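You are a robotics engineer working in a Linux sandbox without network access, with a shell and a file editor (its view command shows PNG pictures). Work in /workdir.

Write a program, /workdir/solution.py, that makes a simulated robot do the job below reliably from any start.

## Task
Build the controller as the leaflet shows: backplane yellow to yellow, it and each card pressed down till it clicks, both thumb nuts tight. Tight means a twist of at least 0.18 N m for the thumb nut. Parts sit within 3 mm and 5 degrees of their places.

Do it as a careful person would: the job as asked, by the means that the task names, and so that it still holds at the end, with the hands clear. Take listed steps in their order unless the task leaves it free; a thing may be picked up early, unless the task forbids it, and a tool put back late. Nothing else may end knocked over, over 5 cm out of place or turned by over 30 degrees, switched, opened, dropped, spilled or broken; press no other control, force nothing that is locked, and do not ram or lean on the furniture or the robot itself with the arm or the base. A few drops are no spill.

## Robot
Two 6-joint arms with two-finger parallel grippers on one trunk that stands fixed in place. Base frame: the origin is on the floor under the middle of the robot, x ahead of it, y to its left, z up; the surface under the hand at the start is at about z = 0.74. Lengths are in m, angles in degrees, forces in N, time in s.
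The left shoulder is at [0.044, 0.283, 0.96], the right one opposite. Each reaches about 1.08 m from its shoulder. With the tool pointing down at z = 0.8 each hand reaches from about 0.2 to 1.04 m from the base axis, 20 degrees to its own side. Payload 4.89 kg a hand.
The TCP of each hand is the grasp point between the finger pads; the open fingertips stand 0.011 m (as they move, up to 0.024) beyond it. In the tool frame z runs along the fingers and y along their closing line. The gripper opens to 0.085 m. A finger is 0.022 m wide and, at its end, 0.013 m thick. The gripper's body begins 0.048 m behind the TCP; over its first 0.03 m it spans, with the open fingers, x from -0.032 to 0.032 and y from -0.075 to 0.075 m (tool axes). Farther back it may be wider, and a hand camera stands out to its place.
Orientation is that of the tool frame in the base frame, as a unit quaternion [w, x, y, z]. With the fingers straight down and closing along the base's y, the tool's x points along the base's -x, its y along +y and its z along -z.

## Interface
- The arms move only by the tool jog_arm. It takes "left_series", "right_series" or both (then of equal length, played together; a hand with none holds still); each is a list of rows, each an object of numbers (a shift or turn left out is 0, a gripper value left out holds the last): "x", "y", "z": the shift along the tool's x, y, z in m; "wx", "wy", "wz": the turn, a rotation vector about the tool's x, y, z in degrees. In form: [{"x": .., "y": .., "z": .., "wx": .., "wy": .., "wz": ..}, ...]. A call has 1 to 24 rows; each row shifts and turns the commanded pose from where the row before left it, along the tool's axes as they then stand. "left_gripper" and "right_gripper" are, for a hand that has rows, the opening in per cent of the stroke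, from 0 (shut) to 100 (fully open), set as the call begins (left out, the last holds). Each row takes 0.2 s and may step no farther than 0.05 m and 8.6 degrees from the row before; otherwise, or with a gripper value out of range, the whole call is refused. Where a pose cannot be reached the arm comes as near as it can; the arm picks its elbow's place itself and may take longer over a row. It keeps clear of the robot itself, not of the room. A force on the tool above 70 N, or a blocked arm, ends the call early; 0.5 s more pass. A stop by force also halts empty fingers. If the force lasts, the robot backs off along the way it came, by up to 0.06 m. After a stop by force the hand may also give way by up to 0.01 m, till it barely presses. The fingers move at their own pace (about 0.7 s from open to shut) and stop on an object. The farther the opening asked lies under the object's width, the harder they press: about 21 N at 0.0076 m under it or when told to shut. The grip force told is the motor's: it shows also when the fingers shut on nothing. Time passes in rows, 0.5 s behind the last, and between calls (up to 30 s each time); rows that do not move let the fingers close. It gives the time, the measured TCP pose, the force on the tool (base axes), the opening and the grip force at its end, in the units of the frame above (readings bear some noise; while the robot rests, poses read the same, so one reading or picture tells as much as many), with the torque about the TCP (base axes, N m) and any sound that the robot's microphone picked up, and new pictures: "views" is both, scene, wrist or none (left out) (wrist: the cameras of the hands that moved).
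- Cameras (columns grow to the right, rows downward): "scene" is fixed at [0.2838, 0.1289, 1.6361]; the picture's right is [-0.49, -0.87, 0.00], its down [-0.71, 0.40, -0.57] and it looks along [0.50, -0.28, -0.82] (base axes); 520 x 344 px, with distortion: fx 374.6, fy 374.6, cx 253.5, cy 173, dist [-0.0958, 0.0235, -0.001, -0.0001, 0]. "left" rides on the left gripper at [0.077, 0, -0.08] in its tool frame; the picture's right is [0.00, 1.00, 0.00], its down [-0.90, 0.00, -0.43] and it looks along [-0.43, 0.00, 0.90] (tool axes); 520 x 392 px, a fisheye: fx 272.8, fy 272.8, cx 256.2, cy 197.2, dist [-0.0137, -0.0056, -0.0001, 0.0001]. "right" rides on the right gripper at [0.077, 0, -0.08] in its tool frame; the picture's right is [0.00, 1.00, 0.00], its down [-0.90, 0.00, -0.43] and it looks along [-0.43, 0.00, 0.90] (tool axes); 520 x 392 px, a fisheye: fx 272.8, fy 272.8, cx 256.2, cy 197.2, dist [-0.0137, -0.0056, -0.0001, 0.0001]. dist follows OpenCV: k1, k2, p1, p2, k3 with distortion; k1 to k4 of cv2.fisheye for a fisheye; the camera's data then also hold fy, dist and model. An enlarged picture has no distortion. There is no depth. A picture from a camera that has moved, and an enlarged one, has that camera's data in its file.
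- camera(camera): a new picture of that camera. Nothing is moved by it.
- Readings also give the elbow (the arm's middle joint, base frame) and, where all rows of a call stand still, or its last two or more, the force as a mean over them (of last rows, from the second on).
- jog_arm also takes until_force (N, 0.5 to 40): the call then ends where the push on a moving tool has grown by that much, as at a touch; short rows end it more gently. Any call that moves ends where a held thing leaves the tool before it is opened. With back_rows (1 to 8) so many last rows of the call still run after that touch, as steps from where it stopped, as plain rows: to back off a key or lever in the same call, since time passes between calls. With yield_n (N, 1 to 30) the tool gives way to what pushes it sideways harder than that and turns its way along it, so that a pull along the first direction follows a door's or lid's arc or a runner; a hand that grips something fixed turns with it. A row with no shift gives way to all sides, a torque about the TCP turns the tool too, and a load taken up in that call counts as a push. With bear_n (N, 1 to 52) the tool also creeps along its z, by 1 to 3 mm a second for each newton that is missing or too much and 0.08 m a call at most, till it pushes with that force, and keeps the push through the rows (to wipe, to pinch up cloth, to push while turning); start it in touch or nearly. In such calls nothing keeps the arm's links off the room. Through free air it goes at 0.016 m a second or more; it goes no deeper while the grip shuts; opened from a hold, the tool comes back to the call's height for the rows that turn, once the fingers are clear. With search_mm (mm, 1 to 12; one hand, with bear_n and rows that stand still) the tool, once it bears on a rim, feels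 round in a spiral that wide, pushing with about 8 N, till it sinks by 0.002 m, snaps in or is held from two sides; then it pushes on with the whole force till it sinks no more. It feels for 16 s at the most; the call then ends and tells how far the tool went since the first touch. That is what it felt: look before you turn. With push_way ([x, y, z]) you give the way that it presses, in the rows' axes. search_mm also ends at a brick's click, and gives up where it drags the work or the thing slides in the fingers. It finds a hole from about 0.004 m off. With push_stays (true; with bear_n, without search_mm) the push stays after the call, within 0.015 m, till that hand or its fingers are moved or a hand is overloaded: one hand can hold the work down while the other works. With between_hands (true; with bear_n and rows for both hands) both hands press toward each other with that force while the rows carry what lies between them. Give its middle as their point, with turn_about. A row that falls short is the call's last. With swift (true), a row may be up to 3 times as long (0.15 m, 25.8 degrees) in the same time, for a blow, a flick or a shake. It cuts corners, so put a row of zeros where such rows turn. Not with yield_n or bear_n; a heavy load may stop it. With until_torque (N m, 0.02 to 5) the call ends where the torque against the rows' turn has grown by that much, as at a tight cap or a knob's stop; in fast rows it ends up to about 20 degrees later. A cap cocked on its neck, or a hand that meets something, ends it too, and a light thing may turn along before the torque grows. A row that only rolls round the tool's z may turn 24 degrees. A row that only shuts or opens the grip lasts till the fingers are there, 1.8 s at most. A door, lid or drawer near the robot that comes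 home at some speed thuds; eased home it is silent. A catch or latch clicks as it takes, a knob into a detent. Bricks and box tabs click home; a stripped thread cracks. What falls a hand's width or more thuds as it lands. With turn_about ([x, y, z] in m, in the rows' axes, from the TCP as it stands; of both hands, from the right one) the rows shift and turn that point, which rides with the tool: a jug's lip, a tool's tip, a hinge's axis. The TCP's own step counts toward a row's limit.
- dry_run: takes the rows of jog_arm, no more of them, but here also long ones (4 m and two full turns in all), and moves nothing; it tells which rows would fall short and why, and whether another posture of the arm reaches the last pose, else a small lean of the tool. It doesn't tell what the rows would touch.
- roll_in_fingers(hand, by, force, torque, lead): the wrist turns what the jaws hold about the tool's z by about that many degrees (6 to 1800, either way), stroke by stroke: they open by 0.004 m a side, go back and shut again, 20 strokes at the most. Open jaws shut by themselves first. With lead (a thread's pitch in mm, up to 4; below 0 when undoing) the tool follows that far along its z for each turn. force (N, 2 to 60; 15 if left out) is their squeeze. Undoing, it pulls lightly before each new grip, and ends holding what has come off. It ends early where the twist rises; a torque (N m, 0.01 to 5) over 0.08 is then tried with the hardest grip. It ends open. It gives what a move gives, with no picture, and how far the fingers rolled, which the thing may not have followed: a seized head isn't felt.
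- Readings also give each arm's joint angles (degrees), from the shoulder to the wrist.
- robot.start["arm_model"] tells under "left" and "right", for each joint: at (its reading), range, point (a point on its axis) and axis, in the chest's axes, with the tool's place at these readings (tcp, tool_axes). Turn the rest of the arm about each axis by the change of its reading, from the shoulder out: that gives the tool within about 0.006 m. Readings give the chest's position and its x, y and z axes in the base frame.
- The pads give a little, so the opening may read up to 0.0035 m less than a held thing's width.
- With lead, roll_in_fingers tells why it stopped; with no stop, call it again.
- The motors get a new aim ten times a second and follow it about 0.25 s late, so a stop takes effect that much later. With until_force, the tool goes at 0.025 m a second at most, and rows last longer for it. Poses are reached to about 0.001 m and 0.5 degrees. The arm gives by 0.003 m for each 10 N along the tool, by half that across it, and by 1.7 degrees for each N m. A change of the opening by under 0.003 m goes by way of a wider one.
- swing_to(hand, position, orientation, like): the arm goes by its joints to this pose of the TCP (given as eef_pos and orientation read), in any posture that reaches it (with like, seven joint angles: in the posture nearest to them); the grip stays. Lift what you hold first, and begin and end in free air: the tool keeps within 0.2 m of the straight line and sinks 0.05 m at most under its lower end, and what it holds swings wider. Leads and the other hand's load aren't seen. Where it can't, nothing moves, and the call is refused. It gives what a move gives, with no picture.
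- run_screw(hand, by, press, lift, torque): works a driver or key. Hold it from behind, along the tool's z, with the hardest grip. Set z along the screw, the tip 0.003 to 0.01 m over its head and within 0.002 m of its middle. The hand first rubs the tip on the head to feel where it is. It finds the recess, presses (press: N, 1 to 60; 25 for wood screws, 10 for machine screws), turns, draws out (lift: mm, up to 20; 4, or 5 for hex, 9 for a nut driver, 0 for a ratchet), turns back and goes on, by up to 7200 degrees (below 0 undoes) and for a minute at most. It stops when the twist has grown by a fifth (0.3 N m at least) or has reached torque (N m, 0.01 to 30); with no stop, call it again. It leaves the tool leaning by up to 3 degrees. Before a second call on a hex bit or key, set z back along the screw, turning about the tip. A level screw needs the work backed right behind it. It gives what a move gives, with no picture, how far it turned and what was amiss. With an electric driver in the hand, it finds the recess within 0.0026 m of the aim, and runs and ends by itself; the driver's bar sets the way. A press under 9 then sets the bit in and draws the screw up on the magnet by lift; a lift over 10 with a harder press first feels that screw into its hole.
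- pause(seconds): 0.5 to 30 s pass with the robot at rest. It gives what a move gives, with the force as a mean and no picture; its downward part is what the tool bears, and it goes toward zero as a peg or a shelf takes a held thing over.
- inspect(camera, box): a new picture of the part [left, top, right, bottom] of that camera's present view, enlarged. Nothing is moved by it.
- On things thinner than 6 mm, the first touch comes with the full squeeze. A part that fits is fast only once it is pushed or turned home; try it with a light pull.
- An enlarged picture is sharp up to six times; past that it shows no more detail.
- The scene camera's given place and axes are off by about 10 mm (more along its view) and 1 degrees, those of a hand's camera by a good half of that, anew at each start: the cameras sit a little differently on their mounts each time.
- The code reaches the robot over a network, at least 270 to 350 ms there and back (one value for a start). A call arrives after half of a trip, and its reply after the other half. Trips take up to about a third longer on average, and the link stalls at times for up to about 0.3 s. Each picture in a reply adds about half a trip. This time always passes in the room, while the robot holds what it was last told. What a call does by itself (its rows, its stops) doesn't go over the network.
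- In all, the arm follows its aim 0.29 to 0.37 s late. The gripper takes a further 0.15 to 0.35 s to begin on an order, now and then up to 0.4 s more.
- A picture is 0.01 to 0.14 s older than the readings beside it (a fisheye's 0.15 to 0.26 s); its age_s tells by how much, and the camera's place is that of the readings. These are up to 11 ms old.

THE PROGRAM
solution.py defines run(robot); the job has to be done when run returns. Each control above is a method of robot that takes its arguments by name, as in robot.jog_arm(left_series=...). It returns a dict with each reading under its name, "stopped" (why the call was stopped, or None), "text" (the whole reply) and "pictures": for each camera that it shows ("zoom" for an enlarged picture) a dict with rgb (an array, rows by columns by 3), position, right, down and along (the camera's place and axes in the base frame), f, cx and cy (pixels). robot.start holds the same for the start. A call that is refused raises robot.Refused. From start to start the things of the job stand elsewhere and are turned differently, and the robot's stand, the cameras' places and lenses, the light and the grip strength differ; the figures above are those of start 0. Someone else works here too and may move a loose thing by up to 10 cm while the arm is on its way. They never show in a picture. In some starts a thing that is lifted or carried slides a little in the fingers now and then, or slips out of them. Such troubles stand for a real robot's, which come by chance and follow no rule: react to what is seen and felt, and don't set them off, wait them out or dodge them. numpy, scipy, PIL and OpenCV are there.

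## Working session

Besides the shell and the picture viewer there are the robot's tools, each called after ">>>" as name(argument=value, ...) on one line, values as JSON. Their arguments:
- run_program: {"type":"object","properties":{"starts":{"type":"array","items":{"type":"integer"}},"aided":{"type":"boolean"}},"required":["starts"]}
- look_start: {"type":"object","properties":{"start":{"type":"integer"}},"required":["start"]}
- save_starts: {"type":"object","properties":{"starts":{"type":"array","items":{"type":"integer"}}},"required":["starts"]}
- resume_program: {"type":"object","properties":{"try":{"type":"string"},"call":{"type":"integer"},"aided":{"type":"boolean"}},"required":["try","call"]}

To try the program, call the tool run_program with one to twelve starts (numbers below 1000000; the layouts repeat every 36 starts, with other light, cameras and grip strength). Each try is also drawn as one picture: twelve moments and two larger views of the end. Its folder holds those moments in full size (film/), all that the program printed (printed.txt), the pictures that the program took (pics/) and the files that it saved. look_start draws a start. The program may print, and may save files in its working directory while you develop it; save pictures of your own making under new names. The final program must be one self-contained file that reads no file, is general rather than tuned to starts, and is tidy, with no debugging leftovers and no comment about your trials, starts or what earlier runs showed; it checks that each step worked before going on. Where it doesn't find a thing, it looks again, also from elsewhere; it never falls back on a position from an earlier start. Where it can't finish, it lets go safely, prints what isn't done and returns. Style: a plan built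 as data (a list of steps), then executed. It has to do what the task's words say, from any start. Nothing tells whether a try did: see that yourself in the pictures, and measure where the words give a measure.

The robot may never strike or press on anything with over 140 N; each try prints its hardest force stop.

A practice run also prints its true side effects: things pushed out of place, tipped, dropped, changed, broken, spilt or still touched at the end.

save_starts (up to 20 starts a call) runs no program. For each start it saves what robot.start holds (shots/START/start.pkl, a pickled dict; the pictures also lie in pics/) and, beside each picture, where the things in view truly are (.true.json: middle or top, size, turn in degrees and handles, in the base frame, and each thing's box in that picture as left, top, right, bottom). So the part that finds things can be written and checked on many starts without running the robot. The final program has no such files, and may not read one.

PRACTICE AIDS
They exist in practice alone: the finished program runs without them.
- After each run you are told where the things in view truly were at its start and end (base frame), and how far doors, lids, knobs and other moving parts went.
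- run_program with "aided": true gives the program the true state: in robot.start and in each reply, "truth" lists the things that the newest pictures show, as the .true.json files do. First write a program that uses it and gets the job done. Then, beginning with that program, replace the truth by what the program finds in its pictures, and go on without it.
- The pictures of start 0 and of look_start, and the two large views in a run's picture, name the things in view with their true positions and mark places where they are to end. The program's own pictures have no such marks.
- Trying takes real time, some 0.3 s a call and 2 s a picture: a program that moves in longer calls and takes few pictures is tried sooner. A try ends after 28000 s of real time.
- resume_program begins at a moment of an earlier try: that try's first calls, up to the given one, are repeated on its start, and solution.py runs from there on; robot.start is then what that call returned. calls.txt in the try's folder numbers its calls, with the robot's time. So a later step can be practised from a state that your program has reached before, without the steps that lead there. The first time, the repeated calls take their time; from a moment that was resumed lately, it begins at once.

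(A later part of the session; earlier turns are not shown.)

View /workdir/v/a.png

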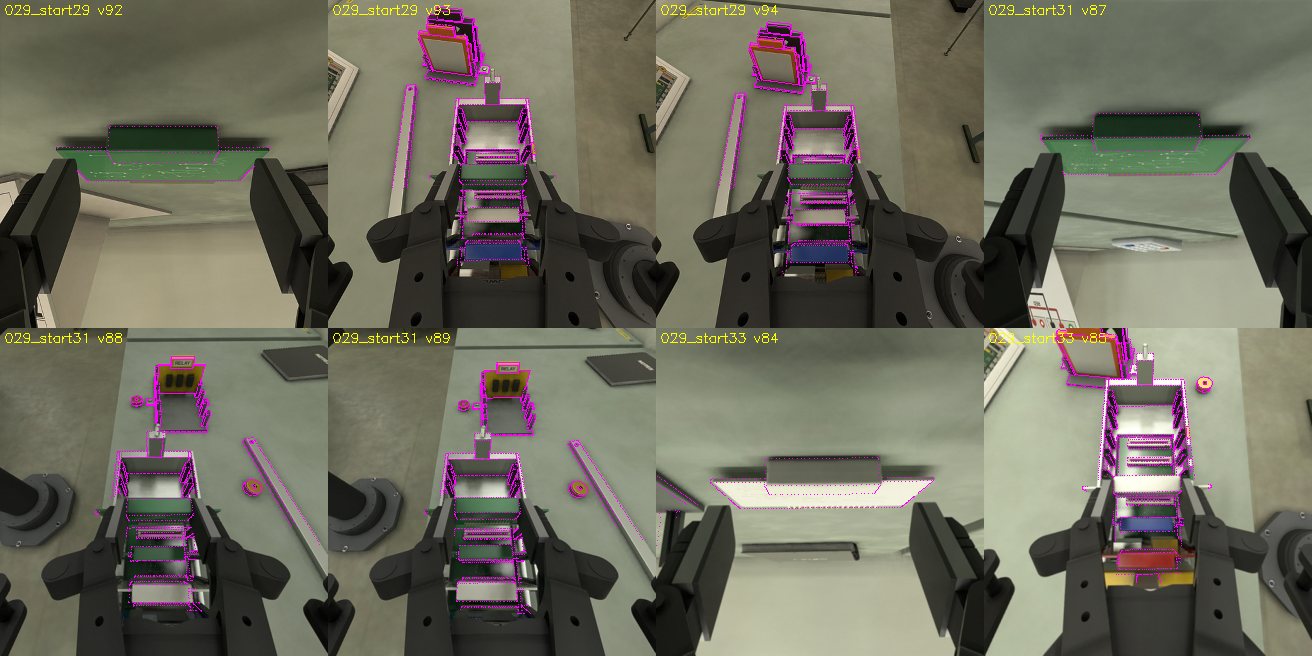

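```bash
cd /workdir && ls -la && wc -l src/*.py
```

```text
total 152
drwxr-xr-x 10 agent agent   4096 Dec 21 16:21 .
drwxr-xr-x 22 root  root    4096 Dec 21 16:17 ..
drwxr-xr-x  5 agent agent   4096 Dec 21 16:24 dev
drwxr-xr-x  2 agent agent   4096 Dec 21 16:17 pics
drwxr-xr-x 82 agent agent   4096 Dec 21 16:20 runs
drwxr-xr-x 42 agent agent   4096 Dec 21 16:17 shots
-rw-r--r--  1 agent agent 107169 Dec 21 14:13 solution.py
drwxr-xr-x  2 agent agent   4096 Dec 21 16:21 src
drwxr-xr-x  3 agent agent   4096 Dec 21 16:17 start0
drwxr-xr-x  2 agent agent   4096 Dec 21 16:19 tools
drwxr-xr-x  2 agent agent   4096 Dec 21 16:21 v
   123 src/a_geometry.py
   182 src/b_shapes.py
   188 src/c_arm.py
   339 src/d_fitting.py
   148 src/d_fitting2.py
   119 src/e_planning.py
   123 src/f_plan.py
   206 src/g_bench.py
   236 src/g_planner.py
   420 src/h_job.py
    12 src/z_run.py
  2096 total
```

```bash
cd /workdir && cat src/a_geometry.py src/b_shapes.py src/c_arm.py
```

```text
"""Builds the controller of the leaflet: backplane, six cards, filter, fan, bar and two thumb nuts.

Lengths are in mm and angles in degrees; poses are 4 x 4 matrices. Parts are found by fitting
their edges to the pictures of the hand cameras, which are first calibrated on the fingers.
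"""
import collections
import contextlib
import functools
import itertools
import re
from dataclasses import dataclass, replace

import cv2
import numpy as np
from numpy.linalg import inv
from scipy.ndimage import median_filter, minimum_filter
from scipy.optimize import linear_sum_assignment
from scipy.spatial.transform import Rotation

TABLE = 740.0
SIDES = ("right", "left")


class Trouble(Exception):
    """A step did not go as it should."""


class Stuck(Exception):
    """The job cannot go on."""


# ---------------------------------------------------------------- poses

def pose(x=0.0, y=0.0, z=0.0, yaw=0.0):
    c, s = np.cos(np.radians(yaw)), np.sin(np.radians(yaw))
    return np.array([[c, -s, 0, x], [s, c, 0, y], [0, 0, 1, z], [0, 0, 0, 1.0]])


def turn(x=0.0, y=0.0, z=0.0):
    """The pose of a rotation vector."""
    T = np.eye(4)
    T[:3, :3] = cv2.Rodrigues(np.radians([float(x), float(y), float(z)]))[0]
    return T


def twist(v):
    """The pose of a shift and a rotation vector."""
    T = turn(*v[3:])
    T[:3, 3] = v[:3]
    return T


def untwist(T):
    return np.r_[T[:3, 3], Rotation.from_matrix(T[:3, :3]).as_rotvec(degrees=True)]


def placed(points):
    """The poses that stand at these points."""
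    T = np.tile(np.eye(4), points.shape[:-1] + (1, 1))
    T[..., :3, 3] = points
    return T


def apply(T, points):
    return np.asarray(points, float) @ T[:3, :3].T + T[:3, 3]


def nudged(T, v):
    """T shifted and turned about its own origin, along the base's axes."""
    out = turn(*v[3:]) @ T
    out[:3, 3] = T[:3, 3] + v[:3]
    return out


def offset(A, B):
    """The nudge that takes A to B."""
    spin = Rotation.from_matrix(B[:3, :3] @ A[:3, :3].T).as_rotvec(degrees=True)
    return np.r_[B[:3, 3] - A[:3, 3], spin]


def raised(T, height):
    return pose(z=height) @ T


def backed(T, way):
    """A tool pose drawn back along the fingers."""
    return T @ pose(z=-way)


def on_table(T):
    return pose(*T[:2, 3], TABLE, yaw_of(T))


def yaw_of(T):
    return np.degrees(np.arctan2(T[1, 0], T[0, 0]))


def tilt_of(T):
    return np.degrees(np.arccos(np.clip(T[..., 2, 2], -1, 1)))


def rotation_between(a, b):
    """The rotation vector that turns one direction into another."""
    axis = np.cross(a, b)
    return axis / norm(axis) * np.degrees(np.arctan2(norm(axis), np.dot(a, b))) if norm(axis) > 1e-9 else np.array(
        [180.0 * (np.dot(a, b) < 0), 0, 0])


def wrap(angle):
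    return (angle + 180) % 360 - 180


def norm(v):
    return float(np.linalg.norm(v))


def lengths(vectors):
    return np.linalg.norm(vectors, axis=-1)


DOWN = np.diag([-1.0, 1, -1, 1])
PAD_MIDDLE = pose(z=15)
MOUNT = pose(77, 0, -80) @ turn(y=-25.5) @ pose(yaw=90)


# ---------------------------------------------------------------- shapes

def box(x, y, z):
    """A box from three ranges; a single number stands for a range to both sides."""
    return np.array([np.sort([-r, r] if np.isscalar(r) else r) for r in (x, y, z)], float).T


def mirrored(axis, *boxes):
    flip = np.where(np.arange(3) == "xy".index(axis), -1, 1)
    return [*boxes, *(np.sort(b * flip, axis=0) for b in boxes)]


def shifted(boxes, xs):
    return [b + [x, 0, 0] for x in xs for b in boxes]


def ring(x, z, radius, count=12):
    angles = np.linspace(0, 2 * np.pi, count + 1)
    points = np.c_[x + radius * np.cos(angles), radius * np.sin(angles), np.full(count + 1, z)]
    return list(zip(points, points[1:]))


def corners(b):
    return np.array(list(itertools.product(*b.T)))


def outline(boxes):
    return [(c[i], c[i | bit]) for c in map(corners, boxes) for i in range(8) for bit in (1, 2, 4) if not i & bit]


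def dotted(lines, spacing):
    """The lines cut into short pieces."""
    pieces = []
    for a, b in np.array(lines, float):
        count = max(1, round(norm(b - a) / spacing))
        pieces += [a + np.outer([k + 0.12, k + 0.88], b - a) / count for k in range(count)]
    return np.array(pieces)


def hidden(points, eye, boxes):
    """Which of the points the boxes hide from the eye."""
    rays = (eye - points).T
    rays = 1 / np.where(np.abs(rays) < 1e-9, 1e-9, rays)[:, None]
    low, high = ((boxes[:, k].T[..., None] + inset - points.T[:, None]) * rays for k, inset in ((0, 0.15), (1, -0.15)))
    enter, leave = np.minimum(low, high).max(0), np.maximum(low, high).min(0)
    return ((enter < leave) & (leave > 0) & (enter < 1)).any(0)


def spots(xs, ys, z):
    return [(x, y, z) for x in xs for y in ys]


class Shape:
    """Solid boxes, and the pieces of edge and coloured spots by which they are recognised."""

    def __init__(self, boxes, lines=None, spacing=8.0, **colours):
        self.boxes = np.array(boxes)
        self.pieces = dotted(outline(boxes) if lines is None else lines, spacing)
        self.colours = {colour: np.array(points, float) for colour, points in colours.items()}
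        self.bounds = np.array([self.boxes[:, 0].min(0), self.boxes[:, 1].max(0)])
        self.middle = self.bounds.mean(0)

    def holding(self, part, slot, *colours):
        """This shape with a part that stands in one of its slots."""
        shift = [slot, 0, HOLDER_FLOOR]
        both = Shape(np.r_[self.boxes, part.boxes + shift], **self.colours,
                     **{colour: part.colours[colour] + shift for colour in colours})
        both.pieces = np.r_[self.pieces, part.pieces + shift]
        return both


@dataclass(eq=False)
class Thing:
    """A thing in the room. Its pose is given in the frame of the arm or thing that holds it, else in the base's."""
    name: str
    shape: Shape
    pose: np.ndarray = None
    holder: object = None
    step: object = None

    @property
    def place(self):
        return self.holder.place @ self.pose if self.holder else self.pose

    @property
    def pivot(self):
        """The frame, given in its own, along and about which it may be out of place."""
        return inv(self.pose) @ PAD_MIDDLE if isinstance(self.holder, Arm) else pose(*self.shape.middle)

    def twisted(self, v):
        return self.pose @ self.pivot @ twist(v) @ inv(self.pivot)

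    def hand_to(self, holder):
        self.pose, self.holder = inv(holder.place) @ self.place if holder else self.place, holder


# Each part's origin is the middle of its underside. In the finished controller all parts lie as
# the cage does: x along it, away from its yellow end.
CARD_SLOTS = (-98, -70, -42, -14, 14, 42)
FAN_SLOT, FILTER_SLOT, STUD = 78, 104, 124
RACK_SLOTS, STAND_SLOTS, HOLDER_FLOOR = (-85, -51, -17, 17, 51, 85), (25, -25), 5


def cage_shape():
    frame = [box(130, 58, (0.5, 6.5)), *mirrored("y", box(130, (54, 58), (45.3, 57))),
             *mirrored("x", box((118.3, 130), 54, (6.5, 57)), box((118.3, 130), 10.7, (57, 101.3))),
             *shifted(mirrored("y", box(4.6, (46.4, 53.8), (6.5, 58.2))), CARD_SLOTS + (FAN_SLOT, FILTER_SLOT)),
             box((-116.8, -113), 45, (6.5, 12)), box((56, 60), 45, (6.5, 12)),
             *mirrored("y", box((-113, 56), (41.1, 45), (6.5, 12)))]
    marks = [((x + side, -58, 57), (x + side, -54, 57)) for x in CARD_SLOTS for side in (-9, 9)]
    return Shape(frame + shifted([box(3, 3, (101, 118))], (-STUD, STUD)), outline(frame) + marks,
                 yellow=spots([-124], [-45, -35, -25, 25, 35, 45], 57))


def holder_shape(length, slots):
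    guides = shifted(mirrored("y", box(4.8, (46, 53.8), (4.2, 39))), slots)
    return Shape([box(length, 56, (0, 4.2)), *mirrored("y", box(11.4, (56, 77.3), (0, 2))), *guides],
                 dark=spots([5 - length, 0, length - 5], [-45, -20, 20, 45], 4.2), white=spots([-7, 7], [-72, 72], 2))


def card_shape(colour, parts_depth):
    board, handle = box(0.9, 49.8, (8.5, 73)), box(5.8, 23.6, (69.7, 86.6))
    tab, parts = box(0.9, (-35, 22.5), (0, 8.5)), box((0.9, parts_depth), 33, (17, 56))
    coloured = (spots([0], [-16, -8, 0, 8, 16], 86.6) + spots([-5.8], [-12, -6, 0, 6, 12], 80)
                + spots([-0.9, 0.9], [-42, 42], 30) + spots([-0.9, 0.9], [-42, 42], 64))
    return Shape([handle, board, tab, parts], outline([handle, board]), 5.0, **{colour: coloured})


def cassette_shape(thickness, colour):
    handle, body = box(min(thickness, 5.9), 23.5, (79.2, 93.4)), box(thickness, 43.8, (0, 79.2))
    coloured = (spots([0], [-16, 0, 16], 93.4) + spots([0], [-35, 35], 79.2)
                + spots([-thickness, thickness], [-40, 40], 10) + spots([-thickness, thickness], [-40, 40], 55))
    return Shape([handle, body, *mirrored("y", box(0.8, (43.8, 50), (2, 69.5)))], spacing=5.0, **{colour: coloured})


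def backplane_shape():
    solid = [box(83.8, 41, (0, 1.6)), *shifted([box(5.3, (-38.4, 26.4), (1.6, 11.2))], range(-70, 71, 28))]
    slots = [((x + side, -34, 11.2), (x + side, 22, 11.2)) for x in range(-70, 71, 28) for side in (-1.5, 1.5)]
    return Shape(solid, outline(solid) + slots, yellow=spots([-80], range(-30, 31, 15), 1.6),
                 green=spots(range(-56, 57, 28), [-25, 0, 35], 1.6))


def bar_shape():
    solid = [box(135, 8.9, (0, 9.7))]
    return Shape(solid, outline(solid) + ring(-STUD, 9.7, 3.9, 8) + ring(STUD, 9.7, 3.9, 8),
                 even=spots(range(-105, 106, 15), [0], 9.7), bare=spots(range(-120, 121, 20), [-26, 26], 0))


def nut_shape():
    wheel = [box(x, y, (5, 13.6)) for x, y in ((12.2, 4.5), (4.5, 12.2), (9.1, 9.1))]
    rings = [ring(0, z, *size) for z, *size in ((13.6, 13.4, 16), (5, 13.4, 16), (13.6, 3.5, 8), (0, 6.5), (0, 3.5, 8))]
    return Shape(wheel + [box(4.4, 4.4, (0, 5))], sum(rings, []),
                 yellow=[point for z in (13.6, 5) for point, _ in ring(0, z, 9.5, 6)])


def pads_shape():
    """The pads of the open fingers and the rim of the palm, in the tool frame."""
    lines = np.array([((11, 49.2, -26.4), (11, 49.2, 7)), ((11, 44.1, -26.4), (11, 44.1, 7)),
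                      ((-11, 42.7, -24.4), (-11, 42.7, 7)), ((-7, 42.7, 11.1), (7, 42.7, 11.1)),
                      ((8.7, 44.2, 10.6), (8.7, 49.2, 10.6)), ((11, 44.5, -26.4), (11, 49.7, -26.4)),
                      ((15, 10, -52.1), (15, 19, -52.1))])
    return Shape([box(1, 1, (-200, -199))], [*lines, *(lines * [1, -1, 1])], 4.0)


CAGE, BACKPLANE, BAR, NUT, PADS = cage_shape(), backplane_shape(), bar_shape(), nut_shape(), pads_shape()
RACK, STAND = holder_shape(102, RACK_SLOTS), holder_shape(50, STAND_SLOTS)
FAN, FILTER = cassette_shape(8.8, "dark"), cassette_shape(3.9, "orange")
CARDS = {colour: card_shape(colour, depth) for colour, depth in dict(red=12, blue=4, white=4, green=4, yellow=11).items()}
LOADED_RACK = functools.reduce(lambda rack, slot: rack.holding(CARDS["blue"], slot), RACK_SLOTS, RACK)
LOADED_STAND = STAND.holding(FAN, STAND_SLOTS[0]).holding(FILTER, STAND_SLOTS[1], "orange")
FULL_CAGE = Shape([box(130, 58, (0, 60)), box(110, 50, (60, 90)), box(135, 24, (90, 112))])


def hand_in_view(opening):
    """Boxes that cover what the fingers and the palm hide from the hand's own camera."""
    inner, tip = opening / 2 + 0.3, fingertip(opening)
    return np.array(mirrored("y", box(12, (inner, inner + 7.5), (-20, tip + 1)),
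                             box(12, (inner + 7, inner + 14), (-20, tip - 4)),
                             box(19, (inner - 0.12 * opening, inner + 42), (-80, tip - 38)))
                    + [box(16, 45, (-80, -51))])


# ---------------------------------------------------------------- arms

SHOULDER = {"left": np.array([60.0, 420, 960]), "right": np.array([60.0, -420, 960])}
UPPER_ARM, FOREARM, WRIST_SIDE, WRIST_LINK, HAND_LENGTH = 425.0, 392.0, 134.0, 100.0, 242.0
STROKE = 85.0


def fingertip(opening):
    """How far the fingertips stand beyond the TCP."""
    return float(np.interp(opening, [0, 15, 26, 38, 51, 68, 85], [24, 24, 23.6, 22.7, 21.1, 17, 10.7]))


@dataclass
class Posture:
    """Where the arm's links lie, with the elbow up, for a pose of the tool or for each of many."""
    heading: np.ndarray
    spare: np.ndarray
    roll: np.ndarray
    joints: tuple


def posture(side, T):
    inward = 1 if side == "right" else -1
    wrist = T[..., :3, 3] - HAND_LENGTH * T[..., :3, 2]
    away = wrist - SHOULDER[side]
    heading = np.arctan2(away[..., 1], away[..., 0]) - inward * np.arcsin(
        np.minimum(1, WRIST_SIDE / lengths(away[..., :2])))
    across = np.stack([-np.sin(heading), np.cos(heading), 0 * heading], -1)
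    link = np.cross(T[..., :3, 2], across)
    link /= np.maximum(lengths(link), 1e-9)[..., None]
    knuckle = wrist - WRIST_LINK * link
    end = knuckle - inward * WRIST_SIDE * across
    span = end - SHOULDER[side]
    reach = lengths(span)[..., None]
    along = np.minimum(UPPER_ARM, (UPPER_ARM ** 2 - FOREARM ** 2 + reach ** 2) / (2 * reach))
    elbow = SHOULDER[side] + (span * along + np.cross(span, across) * np.sqrt(UPPER_ARM ** 2 - along ** 2)) / reach
    roll = np.arctan2(-(link * T[..., :3, 1]).sum(-1), -(link * T[..., :3, 0]).sum(-1))
    spare = np.minimum(UPPER_ARM + FOREARM - reach, reach - 230)[..., 0]
    return Posture(np.degrees(heading), spare, np.degrees(roll), (wrist, knuckle, end, elbow))


def lean_and_yaw(side, T):
    """A tool pose as a yaw within the wrist's range, and a lean from the vertical that turns with it."""
    lean = rotation_between((0, 0, -1), T[:3, 2])
    yaw = yaw_of(turn(*-lean) @ T @ DOWN)
    arm = posture(side, T)
    near = arm.heading + arm.roll
    return np.r_[apply(pose(yaw=-yaw), lean), near + wrap(yaw - near)]


def between(side, A, B, step):
    """Poses from A to B that never take the wrist through the end of its range."""
    a, b = lean_and_yaw(side, A), lean_and_yaw(side, B)
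    count = int(np.ceil(max(norm(B[:3, 3] - A[:3, 3]) / step, norm(b - a) / 7.5, 1e-6)))
    poses = []
    for share in np.arange(1, count + 1) / count:
        v = a + (b - a) * share
        poses.append(pose(*A[:3, 3] + (B[:3, 3] - A[:3, 3]) * share, v[3]) @ turn(*v[:3]) @ DOWN)
    return poses


class Arm:
    """One arm. Its moves are relative, so a Kalman filter keeps track of the commanded pose."""

    READING = np.diag([1.0] * 3 + [0.18 ** 2] * 3)

    def __init__(self, robot, side, sounds):
        self.robot, self.side, self.sounds = robot, side, sounds
        self.reply = robot.start
        self.mount, self.table_colour, self.pinch = MOUNT, None, 0.0
        self.resync()

    def read(self, name):
        return np.array(self.reply[f"{self.side}_{name}"], float)

    @property
    def place(self):
        return self.T

    @property
    def measured(self):
        w, x, y, z = self.read("orientation")
        T = pose(*self.read("eef_pos") * 1000)
        T[:3, :3] = Rotation.from_quat([x, y, z, w]).as_matrix()
        return T

    @property
    def width(self):
        return float(self.read("width")) * 1000

    @property
    def force(self):
        return self.read("ft_force")

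    @property
    def touch(self):
        """A point on the line along which the force on the tool acts."""
        return self.T[:3, 3] + 1000 * np.cross(self.force, self.read("wrist_torque")) / max(1, norm(self.force) ** 2)

    @property
    def dropped(self):
        return self.width < self.pinch / 2

    def resync(self):
        self.T, self.doubt, self.seen_at = self.measured, self.READING.copy(), self.measured

    def advance(self, T):
        x, y, z = np.radians(T[:3, 3] - self.T[:3, 3])
        F = np.eye(6)
        F[:3, 3:] = [[0, z, -y], [-z, 0, x], [y, -x, 0]]
        self.T, self.doubt = T, F @ self.doubt @ F.T + self.READING * 1e-3

    def correct(self, pace):
        """Takes in the newest reading, if it is a fresh one of an unloaded arm. After a quick move it counts less."""
        if norm(self.force) > 3.5 or norm(offset(self.seen_at, self.measured)) < 8:
            return
        self.seen_at = self.measured
        error = offset(self.T, self.measured)
        if norm(error[:3]) > 5 + pace / 4 or norm(error[3:]) > 1.5:
            return self.resync()
        gain = self.doubt @ inv(self.doubt + self.READING + np.diag([(pace / 12) ** 2] * 3 + [0] * 3))
        self.T, self.doubt = nudged(self.T, gain @ error), self.doubt - gain @ self.doubt

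    def listen(self, reply):
        self.sounds.update(re.findall(r"\w+", " ".join(re.findall(r"heard: (.*)", reply["text"]))))
        return reply

    def take(self, reply):
        self.reply = self.listen(reply)
        return reply

    def jog(self, rows, opening=None, **options):
        options[f"{self.side}_series"] = rows
        if opening is not None:
            options[f"{self.side}_gripper"] = float(np.clip(opening / STROKE * 100, 0, 100))
        return self.take(self.robot.jog_arm(**options))

    def follow(self, poses, opening=None, **options):
        """Goes through the poses, one a row. Tells whether it got to the last."""
        steps = [untwist(inv(A) @ B) for A, B in zip([self.T] + poses, poses)]
        pace = max(norm(v[:3]) + 4 * norm(v[3:]) for v in steps)
        while steps:
            chunk, steps = steps[:24], steps[24:]
            rows = [dict(zip(("x", "y", "z", "wx", "wy", "wz"), map(float, np.r_[v[:3] / 1000, v[3:]])))
                    for v in chunk]
            track = list(itertools.accumulate(map(twist, chunk), np.matmul, initial=self.T))
            reply = self.jog(rows, opening, **options)
            stop = reply["stopped"] or ""
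            if self.dropped:
                self.resync()
                raise Trouble("the part slipped out of the fingers")
            if "as was asked" in stop and "row's line" in stop:
                row = int(re.search(r"row (\d+)", stop).group(1))
                self.stop_between(track[max(0, row - 3)], track[row])
                return False
            if stop or "out of reach" in reply["text"]:
                self.resync()
                raise Trouble(f"the {self.side} arm was held up ({stop or 'out of reach'})")
            self.advance(track[-1])
        self.correct(pace)
        return True

    def stop_between(self, A, B):
        way = offset(A, B)
        length = norm(way[:3])
        if length < 0.1:
            return self.resync()
        line = np.r_[way[:3] / length, 0, 0, 0]
        self.advance(nudged(A, way * (offset(A, self.measured) @ line) / length))
        self.doubt += np.outer(line, line) * 1.0

    def move(self, *targets, step=48.0, angle=8.4, rest=1, opening=None, **options):
        poses = [self.T]
        for target in targets:
            start, way = poses[-1], offset(poses[-1], target)
            count = int(np.ceil(max(norm(way[:3]) / step, norm(way[3:]) / angle, 1e-6)))
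            poses += [nudged(start, way * k / count) for k in range(1, count + 1)]
        return self.follow(poses[1:] + [poses[-1]] * rest, opening, **options)

    def feel(self, target, force, step, rest=0):
        """Moves slowly toward the target. Tells whether it met something on the way."""
        return not self.move(target, step=step, angle=2.0, rest=rest, until_force=force)

    def grip(self, opening):
        self.pinch = 0.0
        self.jog([{"x": 0.0}] * 2, opening)
```

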